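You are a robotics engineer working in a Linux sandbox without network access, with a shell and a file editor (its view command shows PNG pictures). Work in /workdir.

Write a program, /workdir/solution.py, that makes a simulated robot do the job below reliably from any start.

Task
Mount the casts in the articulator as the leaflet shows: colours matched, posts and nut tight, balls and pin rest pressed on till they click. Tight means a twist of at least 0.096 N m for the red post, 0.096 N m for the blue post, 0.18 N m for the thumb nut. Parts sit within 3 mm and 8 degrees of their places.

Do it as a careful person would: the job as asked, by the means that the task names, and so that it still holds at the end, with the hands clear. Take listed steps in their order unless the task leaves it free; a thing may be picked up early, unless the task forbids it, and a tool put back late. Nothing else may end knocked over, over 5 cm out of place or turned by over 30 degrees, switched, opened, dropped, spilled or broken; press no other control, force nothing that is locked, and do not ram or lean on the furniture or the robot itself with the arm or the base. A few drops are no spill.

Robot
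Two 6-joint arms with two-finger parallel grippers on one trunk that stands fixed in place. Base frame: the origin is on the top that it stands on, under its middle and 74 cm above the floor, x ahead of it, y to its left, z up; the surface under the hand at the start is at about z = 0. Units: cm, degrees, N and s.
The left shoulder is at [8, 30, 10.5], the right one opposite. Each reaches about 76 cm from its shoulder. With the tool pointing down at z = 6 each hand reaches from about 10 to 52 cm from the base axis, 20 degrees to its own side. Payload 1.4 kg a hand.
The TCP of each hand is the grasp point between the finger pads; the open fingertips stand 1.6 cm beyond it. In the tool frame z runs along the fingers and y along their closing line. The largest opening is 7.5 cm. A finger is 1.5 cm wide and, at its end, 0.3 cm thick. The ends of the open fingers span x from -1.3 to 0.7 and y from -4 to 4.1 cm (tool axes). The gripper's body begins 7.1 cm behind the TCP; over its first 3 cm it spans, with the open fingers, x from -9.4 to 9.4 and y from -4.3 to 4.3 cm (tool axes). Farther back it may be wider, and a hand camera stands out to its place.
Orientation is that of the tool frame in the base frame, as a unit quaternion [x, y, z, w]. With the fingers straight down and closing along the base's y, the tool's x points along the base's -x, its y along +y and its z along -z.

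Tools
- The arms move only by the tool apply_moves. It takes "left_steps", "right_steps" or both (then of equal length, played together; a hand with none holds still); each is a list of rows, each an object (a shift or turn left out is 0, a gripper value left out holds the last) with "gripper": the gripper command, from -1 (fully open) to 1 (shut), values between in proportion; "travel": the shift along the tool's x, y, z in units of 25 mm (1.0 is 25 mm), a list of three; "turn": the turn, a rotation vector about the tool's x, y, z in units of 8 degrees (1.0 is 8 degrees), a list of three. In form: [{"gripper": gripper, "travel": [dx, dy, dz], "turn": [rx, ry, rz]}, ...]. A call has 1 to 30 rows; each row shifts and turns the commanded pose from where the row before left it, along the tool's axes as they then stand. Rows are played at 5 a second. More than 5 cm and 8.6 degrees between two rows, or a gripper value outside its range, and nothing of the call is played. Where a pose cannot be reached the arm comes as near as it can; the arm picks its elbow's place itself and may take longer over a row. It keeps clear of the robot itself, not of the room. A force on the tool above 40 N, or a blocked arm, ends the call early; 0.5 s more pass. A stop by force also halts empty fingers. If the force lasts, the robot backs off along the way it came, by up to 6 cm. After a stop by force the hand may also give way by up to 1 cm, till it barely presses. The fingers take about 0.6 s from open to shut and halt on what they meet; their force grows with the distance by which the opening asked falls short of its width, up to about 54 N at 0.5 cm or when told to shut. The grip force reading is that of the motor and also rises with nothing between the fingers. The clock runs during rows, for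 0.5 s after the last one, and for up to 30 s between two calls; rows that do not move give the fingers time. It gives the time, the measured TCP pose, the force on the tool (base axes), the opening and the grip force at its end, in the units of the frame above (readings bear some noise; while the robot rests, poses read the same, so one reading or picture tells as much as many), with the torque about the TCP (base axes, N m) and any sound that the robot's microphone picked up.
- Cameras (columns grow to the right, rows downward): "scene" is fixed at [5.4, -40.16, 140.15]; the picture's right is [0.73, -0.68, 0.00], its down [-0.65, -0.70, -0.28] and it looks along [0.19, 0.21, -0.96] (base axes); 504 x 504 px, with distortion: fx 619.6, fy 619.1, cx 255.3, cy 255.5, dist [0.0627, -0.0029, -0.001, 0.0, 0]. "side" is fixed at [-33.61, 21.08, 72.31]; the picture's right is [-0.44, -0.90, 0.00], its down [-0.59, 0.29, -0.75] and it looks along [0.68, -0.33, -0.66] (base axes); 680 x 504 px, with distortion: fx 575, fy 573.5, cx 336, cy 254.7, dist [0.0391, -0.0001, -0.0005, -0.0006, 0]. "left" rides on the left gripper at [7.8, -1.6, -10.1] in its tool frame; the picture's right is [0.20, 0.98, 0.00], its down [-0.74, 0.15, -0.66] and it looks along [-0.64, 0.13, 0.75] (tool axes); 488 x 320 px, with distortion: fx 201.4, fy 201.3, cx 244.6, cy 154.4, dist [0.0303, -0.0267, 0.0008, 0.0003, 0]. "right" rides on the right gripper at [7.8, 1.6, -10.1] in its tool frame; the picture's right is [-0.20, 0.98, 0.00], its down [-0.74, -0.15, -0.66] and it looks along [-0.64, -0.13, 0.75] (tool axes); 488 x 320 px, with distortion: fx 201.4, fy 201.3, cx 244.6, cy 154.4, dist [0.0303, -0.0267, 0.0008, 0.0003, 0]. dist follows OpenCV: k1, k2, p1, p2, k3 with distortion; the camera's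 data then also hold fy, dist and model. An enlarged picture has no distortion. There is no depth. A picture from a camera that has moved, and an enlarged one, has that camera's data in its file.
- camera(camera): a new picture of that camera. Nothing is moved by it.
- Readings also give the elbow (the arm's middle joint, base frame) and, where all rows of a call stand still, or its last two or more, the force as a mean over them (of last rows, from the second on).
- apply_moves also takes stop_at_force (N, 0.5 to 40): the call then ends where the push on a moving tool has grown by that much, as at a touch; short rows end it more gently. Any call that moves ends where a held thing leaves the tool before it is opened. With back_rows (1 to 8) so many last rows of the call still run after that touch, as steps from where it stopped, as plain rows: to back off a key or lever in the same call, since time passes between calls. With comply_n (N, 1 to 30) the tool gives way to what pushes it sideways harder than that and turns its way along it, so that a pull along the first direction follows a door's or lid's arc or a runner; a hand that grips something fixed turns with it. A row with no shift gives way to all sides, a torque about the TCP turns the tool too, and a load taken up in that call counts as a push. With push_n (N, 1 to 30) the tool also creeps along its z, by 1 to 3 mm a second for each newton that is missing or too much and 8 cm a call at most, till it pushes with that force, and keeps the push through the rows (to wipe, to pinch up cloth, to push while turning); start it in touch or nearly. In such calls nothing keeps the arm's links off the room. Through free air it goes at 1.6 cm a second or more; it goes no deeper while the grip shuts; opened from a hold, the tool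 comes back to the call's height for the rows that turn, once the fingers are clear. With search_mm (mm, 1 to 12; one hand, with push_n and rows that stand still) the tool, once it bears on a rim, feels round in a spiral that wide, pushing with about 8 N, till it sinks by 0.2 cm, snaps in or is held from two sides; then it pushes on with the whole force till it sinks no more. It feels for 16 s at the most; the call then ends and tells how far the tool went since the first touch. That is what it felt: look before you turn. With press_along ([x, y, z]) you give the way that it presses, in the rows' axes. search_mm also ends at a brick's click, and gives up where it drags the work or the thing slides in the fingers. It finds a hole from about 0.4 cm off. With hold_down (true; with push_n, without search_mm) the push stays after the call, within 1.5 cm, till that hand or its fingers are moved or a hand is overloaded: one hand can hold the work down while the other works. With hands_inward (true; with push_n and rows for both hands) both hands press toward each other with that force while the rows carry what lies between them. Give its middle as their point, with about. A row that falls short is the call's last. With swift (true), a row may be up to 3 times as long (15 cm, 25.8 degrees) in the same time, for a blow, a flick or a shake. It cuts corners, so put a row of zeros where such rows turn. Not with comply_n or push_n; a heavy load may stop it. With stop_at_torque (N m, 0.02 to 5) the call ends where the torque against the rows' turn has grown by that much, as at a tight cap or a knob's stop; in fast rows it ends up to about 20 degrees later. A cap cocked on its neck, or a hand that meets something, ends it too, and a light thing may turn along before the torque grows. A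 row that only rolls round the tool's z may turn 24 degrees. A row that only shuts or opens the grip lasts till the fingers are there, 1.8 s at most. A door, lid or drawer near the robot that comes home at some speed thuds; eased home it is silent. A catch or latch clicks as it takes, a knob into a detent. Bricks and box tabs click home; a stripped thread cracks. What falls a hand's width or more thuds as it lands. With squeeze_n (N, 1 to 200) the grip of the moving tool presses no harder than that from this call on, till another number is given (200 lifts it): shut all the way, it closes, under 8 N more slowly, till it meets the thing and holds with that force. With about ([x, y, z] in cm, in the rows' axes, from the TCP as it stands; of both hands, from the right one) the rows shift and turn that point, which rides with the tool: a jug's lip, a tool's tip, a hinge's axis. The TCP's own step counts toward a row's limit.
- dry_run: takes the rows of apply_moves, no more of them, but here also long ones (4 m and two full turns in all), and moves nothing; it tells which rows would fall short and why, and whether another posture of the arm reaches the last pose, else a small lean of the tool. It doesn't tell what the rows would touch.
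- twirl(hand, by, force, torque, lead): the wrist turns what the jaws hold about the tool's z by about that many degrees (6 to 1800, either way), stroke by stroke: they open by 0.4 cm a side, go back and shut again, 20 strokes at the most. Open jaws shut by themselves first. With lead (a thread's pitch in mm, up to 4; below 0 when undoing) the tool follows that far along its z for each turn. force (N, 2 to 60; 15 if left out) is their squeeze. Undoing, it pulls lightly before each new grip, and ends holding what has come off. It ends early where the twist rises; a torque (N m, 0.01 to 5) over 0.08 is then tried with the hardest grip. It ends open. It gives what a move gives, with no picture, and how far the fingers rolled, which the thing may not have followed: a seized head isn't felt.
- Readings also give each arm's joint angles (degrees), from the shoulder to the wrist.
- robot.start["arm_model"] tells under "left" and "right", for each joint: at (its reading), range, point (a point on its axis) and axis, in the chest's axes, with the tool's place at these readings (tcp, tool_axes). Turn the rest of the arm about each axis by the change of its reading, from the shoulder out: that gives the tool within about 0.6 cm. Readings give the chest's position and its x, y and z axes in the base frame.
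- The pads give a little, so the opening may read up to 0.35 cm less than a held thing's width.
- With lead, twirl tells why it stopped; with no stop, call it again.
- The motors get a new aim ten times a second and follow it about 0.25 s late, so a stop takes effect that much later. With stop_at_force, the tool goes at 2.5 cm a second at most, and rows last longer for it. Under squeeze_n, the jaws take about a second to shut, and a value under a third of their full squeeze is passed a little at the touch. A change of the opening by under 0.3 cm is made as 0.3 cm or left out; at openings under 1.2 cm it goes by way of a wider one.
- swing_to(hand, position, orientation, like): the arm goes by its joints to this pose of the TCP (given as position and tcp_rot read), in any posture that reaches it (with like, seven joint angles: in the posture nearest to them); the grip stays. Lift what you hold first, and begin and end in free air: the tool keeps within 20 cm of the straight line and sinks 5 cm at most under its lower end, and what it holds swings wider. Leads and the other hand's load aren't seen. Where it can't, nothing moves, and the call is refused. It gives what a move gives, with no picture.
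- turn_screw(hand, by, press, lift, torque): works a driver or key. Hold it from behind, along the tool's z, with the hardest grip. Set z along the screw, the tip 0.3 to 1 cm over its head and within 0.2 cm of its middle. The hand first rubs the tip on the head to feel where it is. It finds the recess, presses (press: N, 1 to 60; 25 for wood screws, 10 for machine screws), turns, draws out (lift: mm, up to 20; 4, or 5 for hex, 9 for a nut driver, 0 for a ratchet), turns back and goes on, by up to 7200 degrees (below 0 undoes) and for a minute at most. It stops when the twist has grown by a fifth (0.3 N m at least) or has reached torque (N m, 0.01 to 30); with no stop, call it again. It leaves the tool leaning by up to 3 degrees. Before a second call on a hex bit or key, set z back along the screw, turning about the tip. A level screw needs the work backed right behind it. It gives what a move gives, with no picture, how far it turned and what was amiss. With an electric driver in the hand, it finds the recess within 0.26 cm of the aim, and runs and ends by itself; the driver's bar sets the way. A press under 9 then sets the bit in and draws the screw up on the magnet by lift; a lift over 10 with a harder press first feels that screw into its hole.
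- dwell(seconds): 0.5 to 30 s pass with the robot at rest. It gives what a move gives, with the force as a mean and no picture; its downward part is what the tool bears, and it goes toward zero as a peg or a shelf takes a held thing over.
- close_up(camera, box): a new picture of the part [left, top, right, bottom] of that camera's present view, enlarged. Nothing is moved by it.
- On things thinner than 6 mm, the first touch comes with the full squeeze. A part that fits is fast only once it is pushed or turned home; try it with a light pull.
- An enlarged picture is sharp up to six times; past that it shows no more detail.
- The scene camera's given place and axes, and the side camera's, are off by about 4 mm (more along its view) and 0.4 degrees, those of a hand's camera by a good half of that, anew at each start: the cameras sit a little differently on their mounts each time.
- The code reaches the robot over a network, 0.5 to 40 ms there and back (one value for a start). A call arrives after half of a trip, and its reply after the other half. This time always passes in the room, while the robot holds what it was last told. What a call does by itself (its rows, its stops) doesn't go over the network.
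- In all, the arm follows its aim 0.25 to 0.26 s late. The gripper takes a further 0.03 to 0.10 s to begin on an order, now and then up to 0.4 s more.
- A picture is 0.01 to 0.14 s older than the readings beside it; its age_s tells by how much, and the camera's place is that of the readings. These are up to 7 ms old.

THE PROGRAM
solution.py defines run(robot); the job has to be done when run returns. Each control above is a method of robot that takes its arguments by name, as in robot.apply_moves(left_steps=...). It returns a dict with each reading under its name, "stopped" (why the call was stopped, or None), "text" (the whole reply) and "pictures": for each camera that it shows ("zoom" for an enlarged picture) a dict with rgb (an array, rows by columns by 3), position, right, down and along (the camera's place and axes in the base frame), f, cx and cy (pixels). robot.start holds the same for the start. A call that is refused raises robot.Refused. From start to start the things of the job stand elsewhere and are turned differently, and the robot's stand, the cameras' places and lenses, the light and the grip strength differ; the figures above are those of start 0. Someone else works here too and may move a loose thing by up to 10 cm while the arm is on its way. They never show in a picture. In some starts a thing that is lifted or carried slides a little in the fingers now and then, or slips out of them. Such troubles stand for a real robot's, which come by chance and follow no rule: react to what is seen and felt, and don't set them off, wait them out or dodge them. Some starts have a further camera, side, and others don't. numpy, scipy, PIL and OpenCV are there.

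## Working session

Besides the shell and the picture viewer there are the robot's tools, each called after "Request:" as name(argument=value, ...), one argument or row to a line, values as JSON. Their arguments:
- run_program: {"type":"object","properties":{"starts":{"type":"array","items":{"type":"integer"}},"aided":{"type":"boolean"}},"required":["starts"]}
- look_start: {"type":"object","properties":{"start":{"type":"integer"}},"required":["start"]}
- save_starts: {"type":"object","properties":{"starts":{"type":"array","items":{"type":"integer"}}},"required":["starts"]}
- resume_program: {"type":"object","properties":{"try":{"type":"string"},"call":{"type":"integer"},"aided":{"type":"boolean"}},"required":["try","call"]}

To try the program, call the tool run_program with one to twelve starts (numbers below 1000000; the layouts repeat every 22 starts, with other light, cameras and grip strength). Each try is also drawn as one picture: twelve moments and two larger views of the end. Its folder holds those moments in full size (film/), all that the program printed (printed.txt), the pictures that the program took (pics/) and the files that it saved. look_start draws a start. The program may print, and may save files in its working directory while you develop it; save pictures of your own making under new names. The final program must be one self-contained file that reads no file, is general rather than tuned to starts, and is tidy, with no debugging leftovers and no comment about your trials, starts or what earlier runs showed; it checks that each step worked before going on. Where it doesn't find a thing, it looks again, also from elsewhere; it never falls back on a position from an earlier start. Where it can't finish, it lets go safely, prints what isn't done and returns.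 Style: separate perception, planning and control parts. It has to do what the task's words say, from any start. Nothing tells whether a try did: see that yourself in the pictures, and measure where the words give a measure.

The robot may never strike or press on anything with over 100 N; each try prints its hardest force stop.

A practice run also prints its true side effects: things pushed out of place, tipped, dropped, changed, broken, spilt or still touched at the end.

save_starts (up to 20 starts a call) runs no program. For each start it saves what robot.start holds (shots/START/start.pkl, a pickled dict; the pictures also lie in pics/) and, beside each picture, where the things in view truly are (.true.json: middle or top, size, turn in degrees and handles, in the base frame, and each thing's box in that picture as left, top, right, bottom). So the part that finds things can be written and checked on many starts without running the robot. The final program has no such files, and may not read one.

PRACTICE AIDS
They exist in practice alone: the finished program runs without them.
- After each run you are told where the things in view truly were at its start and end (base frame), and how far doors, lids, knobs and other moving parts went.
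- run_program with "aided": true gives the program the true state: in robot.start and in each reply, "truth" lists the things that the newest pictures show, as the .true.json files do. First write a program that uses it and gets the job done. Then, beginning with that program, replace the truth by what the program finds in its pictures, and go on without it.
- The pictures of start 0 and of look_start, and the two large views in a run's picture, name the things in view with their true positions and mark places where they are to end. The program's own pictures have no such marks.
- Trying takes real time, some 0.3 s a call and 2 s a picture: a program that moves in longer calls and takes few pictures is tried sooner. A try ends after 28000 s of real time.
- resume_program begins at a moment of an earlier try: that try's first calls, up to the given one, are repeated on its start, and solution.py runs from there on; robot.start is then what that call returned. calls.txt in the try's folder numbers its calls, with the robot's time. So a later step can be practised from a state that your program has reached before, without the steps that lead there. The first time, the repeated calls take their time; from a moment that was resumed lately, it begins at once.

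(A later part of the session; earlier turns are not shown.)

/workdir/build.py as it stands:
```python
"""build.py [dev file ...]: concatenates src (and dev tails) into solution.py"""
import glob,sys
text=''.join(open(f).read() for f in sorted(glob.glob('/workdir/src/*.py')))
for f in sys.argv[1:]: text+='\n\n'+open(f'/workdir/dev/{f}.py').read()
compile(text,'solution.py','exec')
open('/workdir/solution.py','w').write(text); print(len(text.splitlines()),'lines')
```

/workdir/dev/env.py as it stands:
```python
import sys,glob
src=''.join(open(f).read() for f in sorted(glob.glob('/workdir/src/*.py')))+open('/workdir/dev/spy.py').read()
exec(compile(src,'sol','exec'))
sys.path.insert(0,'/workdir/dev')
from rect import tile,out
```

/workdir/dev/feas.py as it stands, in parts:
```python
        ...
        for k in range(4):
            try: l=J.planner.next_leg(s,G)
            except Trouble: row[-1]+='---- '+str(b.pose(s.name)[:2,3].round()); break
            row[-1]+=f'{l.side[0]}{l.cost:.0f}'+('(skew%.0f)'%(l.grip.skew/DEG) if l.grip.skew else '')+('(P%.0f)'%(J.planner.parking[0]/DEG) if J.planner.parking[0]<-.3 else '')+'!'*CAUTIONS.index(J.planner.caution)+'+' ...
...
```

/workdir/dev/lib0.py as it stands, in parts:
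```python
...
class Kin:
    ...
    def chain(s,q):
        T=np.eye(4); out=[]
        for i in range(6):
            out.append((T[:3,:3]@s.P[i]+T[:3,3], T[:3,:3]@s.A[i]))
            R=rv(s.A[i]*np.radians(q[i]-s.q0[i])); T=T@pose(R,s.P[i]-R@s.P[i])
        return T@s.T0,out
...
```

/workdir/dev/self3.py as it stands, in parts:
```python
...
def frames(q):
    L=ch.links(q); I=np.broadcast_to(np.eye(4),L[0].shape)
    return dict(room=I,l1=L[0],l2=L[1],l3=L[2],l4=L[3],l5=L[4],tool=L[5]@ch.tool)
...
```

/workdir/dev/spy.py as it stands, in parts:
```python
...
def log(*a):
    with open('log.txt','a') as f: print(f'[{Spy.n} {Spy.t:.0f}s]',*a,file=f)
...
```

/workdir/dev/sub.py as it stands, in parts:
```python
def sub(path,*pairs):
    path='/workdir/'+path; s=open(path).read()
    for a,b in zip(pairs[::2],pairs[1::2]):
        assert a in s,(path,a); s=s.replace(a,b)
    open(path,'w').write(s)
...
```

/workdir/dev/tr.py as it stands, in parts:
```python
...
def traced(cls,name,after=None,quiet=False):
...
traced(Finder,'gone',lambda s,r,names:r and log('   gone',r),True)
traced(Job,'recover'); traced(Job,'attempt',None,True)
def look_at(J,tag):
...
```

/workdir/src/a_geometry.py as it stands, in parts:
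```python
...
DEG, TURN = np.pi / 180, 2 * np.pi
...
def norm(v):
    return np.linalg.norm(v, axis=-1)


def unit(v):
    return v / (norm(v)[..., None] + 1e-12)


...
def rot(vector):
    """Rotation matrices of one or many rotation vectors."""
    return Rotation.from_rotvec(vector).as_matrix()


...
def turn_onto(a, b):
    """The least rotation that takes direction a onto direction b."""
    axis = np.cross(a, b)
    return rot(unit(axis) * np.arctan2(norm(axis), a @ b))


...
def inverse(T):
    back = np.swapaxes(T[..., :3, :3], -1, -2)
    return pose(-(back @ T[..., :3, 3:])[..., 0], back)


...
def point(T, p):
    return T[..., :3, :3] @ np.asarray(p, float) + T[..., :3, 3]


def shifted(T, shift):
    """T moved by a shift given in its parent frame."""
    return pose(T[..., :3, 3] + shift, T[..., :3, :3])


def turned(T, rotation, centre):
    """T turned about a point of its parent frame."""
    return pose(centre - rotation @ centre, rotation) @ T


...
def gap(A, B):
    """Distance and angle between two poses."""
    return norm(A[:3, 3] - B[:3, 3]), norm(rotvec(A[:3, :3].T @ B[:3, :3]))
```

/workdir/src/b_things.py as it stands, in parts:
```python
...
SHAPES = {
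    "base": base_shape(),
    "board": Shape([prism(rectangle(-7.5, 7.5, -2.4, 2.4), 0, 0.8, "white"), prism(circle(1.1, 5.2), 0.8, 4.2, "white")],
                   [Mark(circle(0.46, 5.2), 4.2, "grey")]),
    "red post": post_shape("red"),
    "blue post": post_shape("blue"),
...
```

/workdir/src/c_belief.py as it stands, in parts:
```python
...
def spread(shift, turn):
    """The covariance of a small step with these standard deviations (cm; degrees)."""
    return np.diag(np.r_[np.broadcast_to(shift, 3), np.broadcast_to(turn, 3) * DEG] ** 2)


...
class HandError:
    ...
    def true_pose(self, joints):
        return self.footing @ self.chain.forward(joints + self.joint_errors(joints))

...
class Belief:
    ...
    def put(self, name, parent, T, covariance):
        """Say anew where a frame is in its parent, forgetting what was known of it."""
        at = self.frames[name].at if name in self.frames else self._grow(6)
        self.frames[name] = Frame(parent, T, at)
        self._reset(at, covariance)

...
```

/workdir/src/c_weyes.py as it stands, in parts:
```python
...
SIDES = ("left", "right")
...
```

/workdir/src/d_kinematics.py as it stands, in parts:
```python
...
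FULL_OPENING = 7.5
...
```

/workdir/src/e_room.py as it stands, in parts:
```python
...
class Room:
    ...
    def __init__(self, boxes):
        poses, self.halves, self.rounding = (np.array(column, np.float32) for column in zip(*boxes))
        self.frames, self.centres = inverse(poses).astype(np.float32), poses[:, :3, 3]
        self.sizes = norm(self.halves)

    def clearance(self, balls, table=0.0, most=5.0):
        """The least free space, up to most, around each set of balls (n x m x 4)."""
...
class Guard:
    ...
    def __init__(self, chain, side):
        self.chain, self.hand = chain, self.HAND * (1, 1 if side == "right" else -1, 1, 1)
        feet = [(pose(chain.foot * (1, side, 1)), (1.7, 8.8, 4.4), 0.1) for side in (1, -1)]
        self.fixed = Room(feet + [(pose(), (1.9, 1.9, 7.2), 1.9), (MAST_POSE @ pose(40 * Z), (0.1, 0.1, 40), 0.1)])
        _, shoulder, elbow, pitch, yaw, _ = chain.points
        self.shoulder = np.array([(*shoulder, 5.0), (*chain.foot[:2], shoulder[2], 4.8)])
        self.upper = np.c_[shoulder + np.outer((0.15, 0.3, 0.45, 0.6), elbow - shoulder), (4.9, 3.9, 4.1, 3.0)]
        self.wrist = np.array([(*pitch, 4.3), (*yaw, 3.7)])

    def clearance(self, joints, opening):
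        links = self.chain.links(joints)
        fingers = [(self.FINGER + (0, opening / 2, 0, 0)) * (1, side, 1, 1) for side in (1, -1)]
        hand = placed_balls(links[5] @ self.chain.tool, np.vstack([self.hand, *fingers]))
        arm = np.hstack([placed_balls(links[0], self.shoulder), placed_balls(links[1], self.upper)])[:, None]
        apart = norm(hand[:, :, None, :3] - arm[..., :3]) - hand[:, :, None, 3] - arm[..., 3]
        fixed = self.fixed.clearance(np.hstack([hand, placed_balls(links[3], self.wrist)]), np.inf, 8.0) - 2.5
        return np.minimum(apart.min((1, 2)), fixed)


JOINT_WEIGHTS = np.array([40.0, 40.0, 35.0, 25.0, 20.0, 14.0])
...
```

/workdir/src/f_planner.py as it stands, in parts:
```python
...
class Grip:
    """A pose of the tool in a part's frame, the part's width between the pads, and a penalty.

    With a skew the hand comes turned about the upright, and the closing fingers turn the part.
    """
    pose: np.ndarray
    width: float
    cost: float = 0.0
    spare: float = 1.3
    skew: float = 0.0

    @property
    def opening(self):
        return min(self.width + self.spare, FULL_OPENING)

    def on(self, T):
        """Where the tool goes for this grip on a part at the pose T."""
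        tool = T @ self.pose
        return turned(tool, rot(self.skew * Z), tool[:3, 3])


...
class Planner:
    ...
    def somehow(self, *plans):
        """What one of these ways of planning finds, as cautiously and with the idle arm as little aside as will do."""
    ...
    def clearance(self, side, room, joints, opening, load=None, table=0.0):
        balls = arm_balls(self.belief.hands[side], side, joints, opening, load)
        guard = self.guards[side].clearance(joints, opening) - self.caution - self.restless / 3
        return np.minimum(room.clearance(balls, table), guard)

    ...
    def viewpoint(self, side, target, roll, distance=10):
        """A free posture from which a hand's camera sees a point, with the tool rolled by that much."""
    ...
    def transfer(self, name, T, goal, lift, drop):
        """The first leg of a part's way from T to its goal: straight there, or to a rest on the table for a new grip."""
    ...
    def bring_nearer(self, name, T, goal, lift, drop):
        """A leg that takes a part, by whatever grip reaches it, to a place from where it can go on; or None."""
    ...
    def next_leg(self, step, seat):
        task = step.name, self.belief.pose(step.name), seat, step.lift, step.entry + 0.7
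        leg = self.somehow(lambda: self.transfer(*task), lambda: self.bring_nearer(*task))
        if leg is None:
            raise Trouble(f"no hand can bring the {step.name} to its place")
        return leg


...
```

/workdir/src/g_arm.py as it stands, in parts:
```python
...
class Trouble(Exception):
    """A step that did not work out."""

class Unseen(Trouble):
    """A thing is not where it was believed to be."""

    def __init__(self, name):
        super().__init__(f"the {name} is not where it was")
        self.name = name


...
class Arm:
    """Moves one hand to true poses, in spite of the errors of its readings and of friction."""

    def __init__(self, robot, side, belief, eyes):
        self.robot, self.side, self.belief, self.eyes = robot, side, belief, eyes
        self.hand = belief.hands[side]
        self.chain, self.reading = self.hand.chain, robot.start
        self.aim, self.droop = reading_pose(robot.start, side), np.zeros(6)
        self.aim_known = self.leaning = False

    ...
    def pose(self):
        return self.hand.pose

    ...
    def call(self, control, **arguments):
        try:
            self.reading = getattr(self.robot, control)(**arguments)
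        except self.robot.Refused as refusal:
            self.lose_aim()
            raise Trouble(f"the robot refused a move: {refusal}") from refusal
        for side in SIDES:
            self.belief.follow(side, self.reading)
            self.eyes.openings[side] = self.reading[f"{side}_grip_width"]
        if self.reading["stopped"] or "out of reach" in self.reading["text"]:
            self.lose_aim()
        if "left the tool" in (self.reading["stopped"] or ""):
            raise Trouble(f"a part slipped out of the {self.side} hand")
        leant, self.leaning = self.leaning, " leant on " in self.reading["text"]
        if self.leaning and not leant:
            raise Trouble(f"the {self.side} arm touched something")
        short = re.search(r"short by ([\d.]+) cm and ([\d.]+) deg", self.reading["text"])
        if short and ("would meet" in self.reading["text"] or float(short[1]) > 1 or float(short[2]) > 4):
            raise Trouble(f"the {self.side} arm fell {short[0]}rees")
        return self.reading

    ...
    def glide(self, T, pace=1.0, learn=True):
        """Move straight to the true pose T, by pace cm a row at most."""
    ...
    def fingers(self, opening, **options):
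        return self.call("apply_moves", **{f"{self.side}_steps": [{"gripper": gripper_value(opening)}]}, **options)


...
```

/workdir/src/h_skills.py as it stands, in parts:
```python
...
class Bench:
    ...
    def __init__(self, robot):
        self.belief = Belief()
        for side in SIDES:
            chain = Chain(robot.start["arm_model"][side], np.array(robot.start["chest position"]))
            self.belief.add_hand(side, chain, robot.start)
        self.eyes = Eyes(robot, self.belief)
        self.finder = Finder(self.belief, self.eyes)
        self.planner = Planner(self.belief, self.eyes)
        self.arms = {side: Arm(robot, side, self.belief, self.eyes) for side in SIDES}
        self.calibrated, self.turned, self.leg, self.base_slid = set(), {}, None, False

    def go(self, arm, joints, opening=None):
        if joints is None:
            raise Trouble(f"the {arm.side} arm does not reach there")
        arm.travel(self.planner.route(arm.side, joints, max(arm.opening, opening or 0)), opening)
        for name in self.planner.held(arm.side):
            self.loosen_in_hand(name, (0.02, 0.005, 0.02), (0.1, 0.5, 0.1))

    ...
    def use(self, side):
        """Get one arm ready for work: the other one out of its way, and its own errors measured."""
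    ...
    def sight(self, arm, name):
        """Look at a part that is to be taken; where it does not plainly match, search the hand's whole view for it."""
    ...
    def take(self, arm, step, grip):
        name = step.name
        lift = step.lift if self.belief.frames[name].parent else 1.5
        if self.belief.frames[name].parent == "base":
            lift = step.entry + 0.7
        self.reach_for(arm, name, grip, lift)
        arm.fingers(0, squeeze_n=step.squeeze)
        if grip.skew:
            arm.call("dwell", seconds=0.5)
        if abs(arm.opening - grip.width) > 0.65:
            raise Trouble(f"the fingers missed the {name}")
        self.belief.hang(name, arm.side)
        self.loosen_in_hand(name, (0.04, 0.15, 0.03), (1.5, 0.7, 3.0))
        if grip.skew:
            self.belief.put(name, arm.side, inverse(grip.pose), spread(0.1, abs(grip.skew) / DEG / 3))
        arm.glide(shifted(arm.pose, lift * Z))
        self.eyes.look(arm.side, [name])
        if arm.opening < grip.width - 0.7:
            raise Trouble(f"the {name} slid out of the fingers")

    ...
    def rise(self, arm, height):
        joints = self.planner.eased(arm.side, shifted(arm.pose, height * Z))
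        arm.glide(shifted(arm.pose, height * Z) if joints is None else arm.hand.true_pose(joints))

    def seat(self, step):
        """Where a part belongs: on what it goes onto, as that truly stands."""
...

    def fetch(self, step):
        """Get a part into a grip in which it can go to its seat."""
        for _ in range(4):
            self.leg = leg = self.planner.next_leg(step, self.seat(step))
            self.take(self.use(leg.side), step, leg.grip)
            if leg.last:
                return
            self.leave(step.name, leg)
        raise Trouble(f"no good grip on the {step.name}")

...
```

```bash
cd /workdir && cat dev/sub.py && python3 - <<'EOF'
import sys; sys.path.insert(0,'dev')
from sub import sub
sub('src/e_room.py',
'''        self.wrist = np.array([(*pitch, 4.3), (*yaw, 3.7)])

''','''        self.wrist = np.array([(*pitch, 4.3), (*yaw, 3.7)])
        self.halts = []

    def note_halt(self, joints, opening):
        """Take in that the robot halted the arm in this posture."""
        free = self.clearance(joints[None], opening)[0]
        if free < 2:
            self.halts.append((joints, free + 0.3))

''',
'''        return np.minimum(apart.min((1, 2)), fixed)
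''','''        errors = [np.maximum(error - 0.12 * norm((joints - at) * JOINT_WEIGHTS), 0) for at, error in self.halts]
        return np.minimum(apart.min((1, 2)), fixed) - sum(errors)
''')
sub('src/f_planner.py',
''' - self.caution - self.restless / 3''',''' - self.caution''',
'''    With a skew the hand comes turned about the upright, and the closing fingers turn the part.
''','''    With a skew the hand comes turned about the upright, and the closing fingers turn the part.
    They also level it, as they always close along a level line.
''',
'''        return turned(tool, rot(self.skew * Z), tool[:3, 3])
''','''        levelling = turn_onto(tool[:3, 1], unit(tool[:3, 1] * (1, 1, 0)))
        return turned(tool, rot(self.skew * Z) @ levelling, tool[:3, 3])
''')
sub('src/g_arm.py',
'''class Unseen(Trouble):''','''class Halted(Trouble):
    """The robot kept an arm from coming nearer to its own body."""


class Unseen(Trouble):''',
'''    def __init__(self, robot, side, belief, eyes):
        self.robot, self.side, self.belief, self.eyes = robot, side, belief, eyes
''','''    def __init__(self, robot, side, belief, eyes, guard):
        self.robot, self.side, self.belief, self.eyes, self.guard = robot, side, belief, eyes, guard
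''',
'''        if short and ("would meet" in self.reading["text"] or float(short[1]) > 1 or float(short[2]) > 4):
''','''        if short and "would meet" in self.reading["text"]:
            self.guard.note_halt(self.hand.joints, self.opening)
            raise Halted(f"the {self.side} arm came too near to the robot")
        if short and (float(short[1]) > 1 or float(short[2]) > 4):
''')
sub('src/h_skills.py',
'''Arm(robot, side, self.belief, self.eyes) for''','''Arm(robot, side, self.belief, self.eyes, self.planner.guards[side]) for''',
'''        arm.glide(shifted(arm.pose, height * Z) if joints is None else arm.hand.true_pose(joints))
''','''        with contextlib.suppress(Halted):
            arm.glide(shifted(arm.pose, height * Z) if joints is None else arm.hand.true_pose(joints))
''',
'''        arm.fingers(0, squeeze_n=step.squeeze)
        if grip.skew:
''','''        swing = gap(grip.on(self.belief.pose(name)), self.belief.pose(name) @ grip.pose)[1] / DEG
        arm.fingers(0, squeeze_n=step.squeeze)
        if swing > 5:
''',
'''        if grip.skew:
            self.belief.put(name, arm.side, inverse(grip.pose), spread(0.1, abs(grip.skew) / DEG / 3))
''','''        if swing > 5:
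            self.belief.put(name, arm.side, inverse(grip.pose), spread(0.1, swing / 3))
''',
'''            self.leg = leg = self.planner.next_leg(step, self.seat(step))
''','''            leg = self.planner.next_leg(step, self.seat(step))
            if leg is None:
                self.inspect(step.name)
                raise Trouble(f"no hand can bring the {step.name} to its place")
            self.leg = leg
''',
'''    def fetch(self, step):''','''    def inspect(self, name):
        """Take a near look at a loose part, with the hand that is nearest to it."""
        centre = point(self.belief.pose(name), SHAPES[name].centre)
        arm = self.use(min(SIDES, key=lambda side: norm(self.arms[side].chain.foot - centre)))
        self.go(arm, self.planner.viewpoint(arm.side, centre, 0), FULL_OPENING)
        self.sight(arm, name)

    def fetch(self, step):''')
sub('src/f_planner.py',
'''        leg = self.somehow(lambda: self.transfer(*task), lambda: self.bring_nearer(*task))
        if leg is None:
            raise Trouble(f"no hand can bring the {step.name} to its place")
        return leg
''','''        return self.somehow(lambda: self.transfer(*task), lambda: self.bring_nearer(*task))
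''')
sub('dev/feas.py','''            try: l=J.planner.next_leg(s,G)
            except Trouble: row''','''            l=J.planner.next_leg(s,G)
            if l is None: row''')
EOF
cat src/c_weyes.py
```

```text
def sub(path,*pairs):
    path='/workdir/'+path; s=open(path).read()
    for a,b in zip(pairs[::2],pairs[1::2]):
        assert a in s,(path,a); s=s.replace(a,b)
    open(path,'w').write(s)
def between(path,a,b,new):
    path='/workdir/'+path; s=open(path).read(); i=s.index(a); j=s.index(b,i+1) if b else len(s)
    open(path,'w').write(s[:i]+new+s[j:])


# ======================================================================================
# Perception: looking at known things
# ======================================================================================

SIDES = ("left", "right")
SURE_MATCH = 0.58
SURPRISING = 20
MAST_POSE = pose((0, 0, 9), rot(-19 * DEG * Y))
MAST = Blob(np.array([(0, 0, 2, 5.2), (0, 0, 7, 4.2)] + [(*point(MAST_POSE, k * Z), 2.2) for k in range(0, 90, 2)]))


class Eyes:
    """Takes enlarged pictures, fits the things in them and hands the result to the belief."""

    def __init__(self, robot, belief):
        self.robot, self.belief = robot, belief
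        self.lenses = {name: Picture(robot.start["pictures"][name]) for name in SIDES + ("scene",)}
        self.openings = {side: robot.start[f"{side}_grip_width"] for side in SIDES}
        self.viewpoints, self.random = {}, np.random.default_rng(0)
        belief.put("scene camera", None, self.lenses["scene"].read_pose, spread((0.35, 0.35, 0.6), 0.35))
        for side in SIDES:
            mount = inverse(reading_pose(robot.start, side)) @ self.lenses[side].read_pose
            belief.put(f"{side} camera", side, mount, spread((0.22, 0.22, 0.3), 0.3))

    def picture(self, camera, points, margin):
        """An enlarged picture around points of the room, with a margin in cm."""
        lens = self.lenses[camera]
        seen = carry(inverse(self.belief.pose(f"{camera} camera")), points)
        pixels = lens.project(seen).clip(0, lens.size)
        reach = (pixels.max(0) - pixels.min(0)) / 2 + margin * lens.focal / max(np.median(seen[:, 2]), 5)
        half = lens.size / 2 * np.clip((2 * reach / lens.size).max(), 1 / 6, 0.995)
        middle = np.clip((pixels.max(0) + pixels.min(0)) / 2, half + 0.1, lens.size - half - 0.1)
        reply = self.robot.close_up(camera=camera, box=np.r_[middle - half, middle + half].tolist())
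        return Picture(reply["pictures"]["zoom"])

    def whole_picture(self, camera):
        reply = self.robot.close_up(camera=camera, box=[0, 0, *self.lenses[camera].size.tolist()])
        return Picture(reply["pictures"]["zoom"])

    def look(self, camera, names, focus=None):
        """Look at the named things, or at points of them; returns how well each one matched."""
        if focus is None:
            focus = np.vstack([carry(self.belief.pose(n), SHAPES[n].corners) for n in names])
        doubt = np.sqrt(self.belief.expect(names, f"{camera} camera")[1].diagonal().reshape(-1, 6)[:, :3].sum(1).max())
        return self.study(self.picture(camera, focus, 0.7 + 2.5 * doubt), camera, names)

    def see_fingers(self, side):
        """Learn how a hand's camera sits on its mount from where the fingertips show."""
        belief, frame, shape = self.belief, f"{side} camera", fingertips(self.openings[side])
        picture = self.picture(side, carry(belief.pose(side), shape.points), 1.0)
        poses, covariance = belief.expect([side], frame)
        fit, = fit_shapes(picture, [shape], poses, covariance + spread(0.15, 0.3), groups=[[0]])
        finding = side, frame, fit.pose, np.linalg.inv(spread(0.07, 1.5)), np.zeros(6)
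        if fit.match > SURE_MATCH and belief.surprise(*finding) < SURPRISING:
            belief.absorb([finding])
        return fit

    def arms_in(self, camera):
        """What hides things from a camera: the arms' shapes, with their poses in its frame."""
        back = inverse(self.belief.pose(f"{camera} camera"))
        shapes = [(hand_shape(self.openings[side]), back @ self.belief.pose(side)) for side in SIDES]
        shapes.append((MAST, back))
        for side, hand in self.belief.hands.items():
            if side != camera:
                balls = arm_balls(hand, side, hand.joints, self.openings[side])
                shapes.append((Blob(balls[(balls[:, 3] > 1.4) | (balls[:, 3] == 0.9)] + (0, 0, 0, 0.3)), back))
        return shapes

    def study(self, picture, camera, names):
        fits = self.fit(picture, camera, names)
        self.absorb(camera, fits, names[0])
        return fits

    def fit(self, picture, camera, names):
        """Fit the named things, and the other parts in view, to a picture."""
        belief, frame = self.belief, f"{camera} camera"
        back = inverse(belief.pose(frame))
        known = {n: back @ belief.pose(n) for n in belief.known(SHAPES)}
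        fitted = [n for n, T in known.items() if n in names or n not in SCENERY and shows(picture, SHAPES[n], T)]
        fitted = sorted(fitted, key=lambda n: (n not in names, -SHAPES[n].radius))[:max(len(names), 7)]
        others = self.arms_in(camera) + [(SHAPES[n], T) for n, T in known.items() if n not in fitted]
        shapes, (poses, covariance) = [SHAPES[n] for n in fitted], belief.expect(fitted, frame)
        covariance = covariance + block_diag(*map(leeway, shapes, poses))
        named = [k for k, n in enumerate(fitted) if n in names]
        groups = [[k for k, n in enumerate(fitted) if belief.root(n) != camera]] + [[k] for k in named]
        best = None
        for widen, scatter in self._searches(covariance):
            doubt = widen ** 2 * covariance
            start = scatter * self.random.multivariate_normal(np.zeros(len(doubt)), doubt, check_valid="ignore", method="eigh")
            fits = fit_shapes(picture, shapes, poses, doubt, others, groups, start)
            score = sum(f.length * (f.match - 0.3) for f in fits) / (1 + 0.04 * widen)
            if best is None or score > best[0]:
                best = score, fits
            if all(best[1][k].match > SURE_MATCH or best[1][k].length < 12 * (k > 0) for k in named):
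                break
        return dict(zip(fitted, best[1]))

    @staticmethod
    def _searches(covariance):
        """For each search in turn: how much wider than the doubt it is, and how far off it sets out."""
        turn = np.sqrt(covariance.diagonal().reshape(-1, 6)[:, 3:].sum(1).max())
        count = 10 if turn > 4.5 * DEG else 3 if turn > 3 * DEG else 0
        return [(1, 0), (3, 0)] + [(1, 0.8)] * count

    def absorb(self, camera, fits, subject):
        """Hand fits to the belief. Like views err alike, so each thing has an image that is a little off it.

        A surprising fit counts only for the subject of the look and for things that plainly match.
        """
        belief, frame, findings = self.belief, f"{camera} camera", {}
        fits = {name: fit for name, fit in fits.items() if fit.good}
        for name, fit in fits.items():
            image, eye = f"{name} as {camera} sees it", inverse(fit.pose)[:3, 3]
            if image not in belief.frames:
                belief.put(image, name, np.eye(4), np.zeros((6, 6)))
            change = norm(eye - self.viewpoints.get(image, -1e3 * eye)) / norm(eye - SHAPES[name].centre)
            self.viewpoints[image] = eye
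            offness = np.linalg.inv(fit.information / 4 + np.linalg.inv(leeway(SHAPES[name], fit.pose)))
            belief.fade(image, 0.97 * np.exp(-change / 0.6), offness)
            findings[name] = image, frame, fit.pose, fit.information, fit.gradient
        for name, fit in fits.items():
            plain = fit.match > SURE_MATCH and (name == subject or belief.frames[name].parent is None and fit.length > 8)
            for size in 0.05 * 1.6 ** np.arange(8):
                if belief.surprise(*findings[name]) < SURPRISING:
                    break
                if not plain:
                    del findings[name]
                    break
                if belief.frames[name].parent or lies(belief.pose(name)):
                    belief.loosen(name, spread(size, 12 * size))
                else:
                    belief.stir(name, size, 4 * size)
                if camera in SIDES and belief.frames[name].parent is None:
                    belief.shake(camera, size)
        if findings:
            belief.absorb(list(findings.values()))


def leeway(shape, T):
    """How far off a shape at the pose T in a camera's frame may seem to be; most of all in its distance."""
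    sight = inverse(T)[:3, 3] - shape.centre
    covariance = spread(0.06, 0.07 / shape.radius / DEG)
    covariance[:3, :3] += np.outer(sight, sight) * (0.06 / shape.radius) ** 2
    about_centre = adjoint(pose(shape.centre))
    return about_centre @ covariance @ about_centre.T


def shows(picture, shape, T):
    corners = carry(T, shape.corners[::3])
    return (picture.inside(picture.project(corners)) & (corners[:, 2] > 3)).mean() > 0.15
```

```bash
cd /workdir/dev && (timeout 550 python3 feas.py 0 1 2 3 4 5 50 51 8 9 10 > /tmp/f1.txt 2>&1 & timeout 550 python3 feas.py 11 12 13 14 15 16 17 18 19 20 21 > /tmp/f2.txt 2>&1; wait); cat /tmp/f1.txt /tmp/f2.txt | cut -c1-260
```

```text
0 [ 28. -14.] 133 bp:r2/r198 rp:r2/r198 b:r2 bb:l1(skew-10)+l2+l5 rb:r5 gp:r4 pr:r3 lc:r7 wb:r6 uc:r3 op:r3 ua:l2+r4 ip:r4 tn:r4/r198 7s
1 [32. -1.] 96 bp:l2/l198 rp:l2/l198 b:l3 bb:l5 rb:r3+r5 gp:r4 pr:l3 lc:r4 wb:r5 uc:r3 op:r3 ua:l5 ip:l4 tn:r3/r156 5s
2 [35.  8.] -137 bp:l3/l198 rp:l3/l198 b:l6 bb:l3+r5 rb:l5 gp:l2+r4 pr:l4 lc:l7 wb:r4+l5 uc:l3 op:l3 ua:l3 ip:l4 tn:l3/l174 5s
3 [39. 12.] -14 bp:l3/l198 rp:l3/l198 b:l3 bb:l9 rb:l5 gp:l2+l3 pr:l5 lc:l6 wb:r2+l4 uc:l4 op:l3 ua:l4+l5 ip:l4 tn:l3/l162 6s
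4 [27. 24.] 176 bp:l2/l198 rp:l3/l198 b:l3 bb:l2(skew-10)+l8 rb:r6 gp:l5 pr:l4 lc:l2+l5 wb:l4+l4 uc:l3 op:l2 ua:l4+l4 ip:l4 tn:l3/l198 6s
5 [24. 12.] -169 bp:l2/l198 rp:l2/l198 b:l2 bb:l5 rb:r5 gp:r2+r3 pr:l4 lc:r4 wb:r2+l5 uc:l4 op:l3 ua:l2+l4 ip:l4 tn:l3/l198 5s
50 [35. 21.] -139 bp:l2/l198 rp:l3/l198 b:l3 bb:l5 rb:l6 gp:l4 pr:l3 lc:l2+l7 wb:l6 uc:l2 op:l2 ua:l8 ip:l4 tn:l3/l198 4s
51 [ 31. -10.] 39 bp:r2/r198 rp:r2/r198 b:r3 bb:r3+l5 rb:r5 gp:r4 pr:l4 lc:r7 wb:r5 uc:r4 op:r3 ua:l3 ip:r4 tn:r3/r198 6s
8 [34.  8.] 111 bp:l3/l198 rp:l3/l198 b:l3 bb:l5 rb:r6 gp:l4 pr:l5 lc:l6 wb:l3+l4 uc:l3 op:l4 ua:l4+r4 ip:l4 tn:r3/l186 5s
9 [26. 24.] 158 SLIDE l2 bp:l2/l198 rp:l2/l198 b:l2 bb:l10 rb:r6 gp:r2+l4 pr:l4 lc:l6 wb:l6 uc:l3 op:l5 ua:l3+l5 ip:l4 tn:l3/l198 6s
10 [36. 11.] 145 bp:l2/l198 rp:l3/l198 b:l3 bb:l5 rb:l3+l5 gp:l4 pr:l3 lc:r4 wb:r3+l4 uc:l3 op:l3 ua:l7+r4 ip:l4 tn:l3/l186 8s
11 [35. 14.] 76 bp:l2/l198 rp:l2/l198 b:l2 bb:l5 rb:r5 gp:l5 pr:l3 lc:l3+l4 wb:l4 uc:l3 op:l3 ua:l3+l4 ip:l4 tn:r8!/l198 6s
12 [31.  8.] -96 bp:l2/l198 rp:l2/l198 b:l3 bb:l5 rb:l5 gp:r4 pr:l4 lc:r7 wb:r4 uc:r5 op:r3 ua:l4 ip:l4 tn:l3/l198 3s
13 [39. 17.] -93 bp:l3/l198 rp:l2/l198 b:l3 bb:l5 rb:r2+r4 gp:l2+l4 pr:l4 lc:l3+l7 wb:l5 uc:l3 op:l3 ua:l4 ip:l4 tn:l3/l192 8s
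14 [30. 17.] -141 bp:l2/l198 rp:l2/l198 b:l3 bb:l8 rb:r5 gp:r2+r4 pr:l5 lc:l7 wb:r2+l5 uc:l3 op:l2 ua:l4 ip:l4 tn:l3/l198 4s
15 [36. 14.] 122 bp:l3/l198 rp:l3/l198 b:l3 bb:l4+r5 rb:r5 gp:l2+r3 pr:l4 lc:l7 wb:l4 uc:l5 op:l6 ua:l3+r4 ip:l4 tn:l4/l198 5s
16 [19. -3.] 102 bp:l2/l180 rp:l2/l198 b:l3 bb:l5 rb:r5 gp:r4 pr:l3 lc:r2+r4 wb:r4 uc:r3 op:r2 ua:l7 ip:l4 tn:r3/r198 5s
17 [33. 18.] -78 bp:l2/l198 rp:l2/l198 b:l3 bb:l5 rb:l5 gp:l5 pr:l4 lc:l4+l7 wb:r2+l5 uc:r2+l3 op:l3 ua:l4 ip:l4 tn:l3/l198 9s
18 [ 22. -22.] 124 SLIDE r3 bp:r2/r198 rp:r2/r198 b:r3 bb:l5 rb:r3(P-45)+l5(P-45) gp:r4 pr:l4 lc:r3+r6 wb:r4 uc:r7+r3 op:r3 ua:l2+r4 ip:r4 tn:r3/r198 9s
19 [17.  7.] -73 bp:l2/l198 rp:l2/l198 b:l2 bb:l2+r5 rb:r5 gp:r5 pr:l4 lc:l2+l5 wb:r5 uc:r3 op:r3 ua:l4 ip:l4 tn:l3/l198 6s
20 [34.  9.] -59 bp:l3/l198 rp:l2/l198 b:l3 bb:l3+r5 rb:r2+r5 gp:l5 pr:l3 lc:l2+l5 wb:r1(skew-10)+r5 uc:l3 op:l4 ua:l5 ip:l4 tn:r3/l192 11s
21 [37.  8.] 20 bp:l2/l198 rp:l2/l198 b:l3 bb:l5 rb:r1(skew-20)+r5 gp:l5 pr:l4 lc:l6 wb:r5+r5 uc:l3 op:l3 ua:l6 ip:l4 tn:l3/l162 4s
```

```bash
cd /workdir/dev && (SEED=1 timeout 570 python3 feas.py > /tmp/f1.txt 2>&1 & SEED=2 MIRROR=1 timeout 570 python3 feas.py > /tmp/f2.txt 2>&1; wait); wc -l /tmp/f1.txt /tmp/f2.txt; grep -h -e '----' -e '!' -e Error /tmp/f1.txt /tmp/f2.txt | cut -c1-260; cat sm.sh lg.sh
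```

```text
  22 /tmp/f1.txt
  22 /tmp/f2.txt
  44 total
11 [ 35. -14.] 104 bp:r2/r198 rp:r2/r198 b:r2 bb:r5 rb:l2+l5 gp:r5 pr:r3 lc:l2+r4 wb:r4 uc:r3 op:r2 ua:r3+r4 ip:r4 tn:l6!!+r3/r198 8s
#!/bin/bash
# sm.sh RUN : troubles, pecks and time per start
for d in /workdir/runs/$1_start*; do echo "== $(basename $d) $(grep DONE $d/log.txt | tail -1 | cut -c1-60)"; awk '/\|lower /{n=0} /sank to/{n++} /DONE/{if(n>2) printf "   pecks %s %s: %d\n",$4,$5,n; n=0}' $d/log.txt; grep -E "TROUBLE|CRASH|gone|heard.*(thud|crack)" $d/log.txt | cut -c1-${W:-170} | head -${N:-8}; done
#!/bin/bash
# lg.sh run [from pattern] [to pattern]: short log ; V=1 for glides, V=2 also looks
f=$(ls -d /workdir/runs/$1*|head -1)/log.txt
case ${V:-0} in 0) x="     look \|CHECKP\|glide:\|bear \|fingers \||take\||lower\|surprise\|trace";; 1) x="     look \|CHECKP";; *) x=CHECKP;; esac
sed -n "/${2:-.}/,/${3:-NOTHING}/p" $f | grep -v "$x" | cut -c1-${W:-150}
```

```bash
cd /workdir && python3 - <<'EOF'
import sys; sys.path.insert(0,'dev')
from sub import sub
sub('dev/tr.py',"traced(Job,'recover')","traced(Eyes,'see_fingers',lambda s,r,side:log('   fingers seen m%.2f'%r.match,s.belief.frames[side+' camera'].pose[:3,3]),True); traced(Bench,'inspect'); traced(Guard,'note_halt',lambda s,r,*a:log('   halts',[h[1] for h in s.halts]),True)\ntraced(Job,'recover')")
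EOF
python3 build.py spy tr && python3 dev/lint.py | tail -5
```

```text
3026 lines
attr? close_up 879
attr? close_up 883
attr? Refused 2085
long lines 39 of 2861
```

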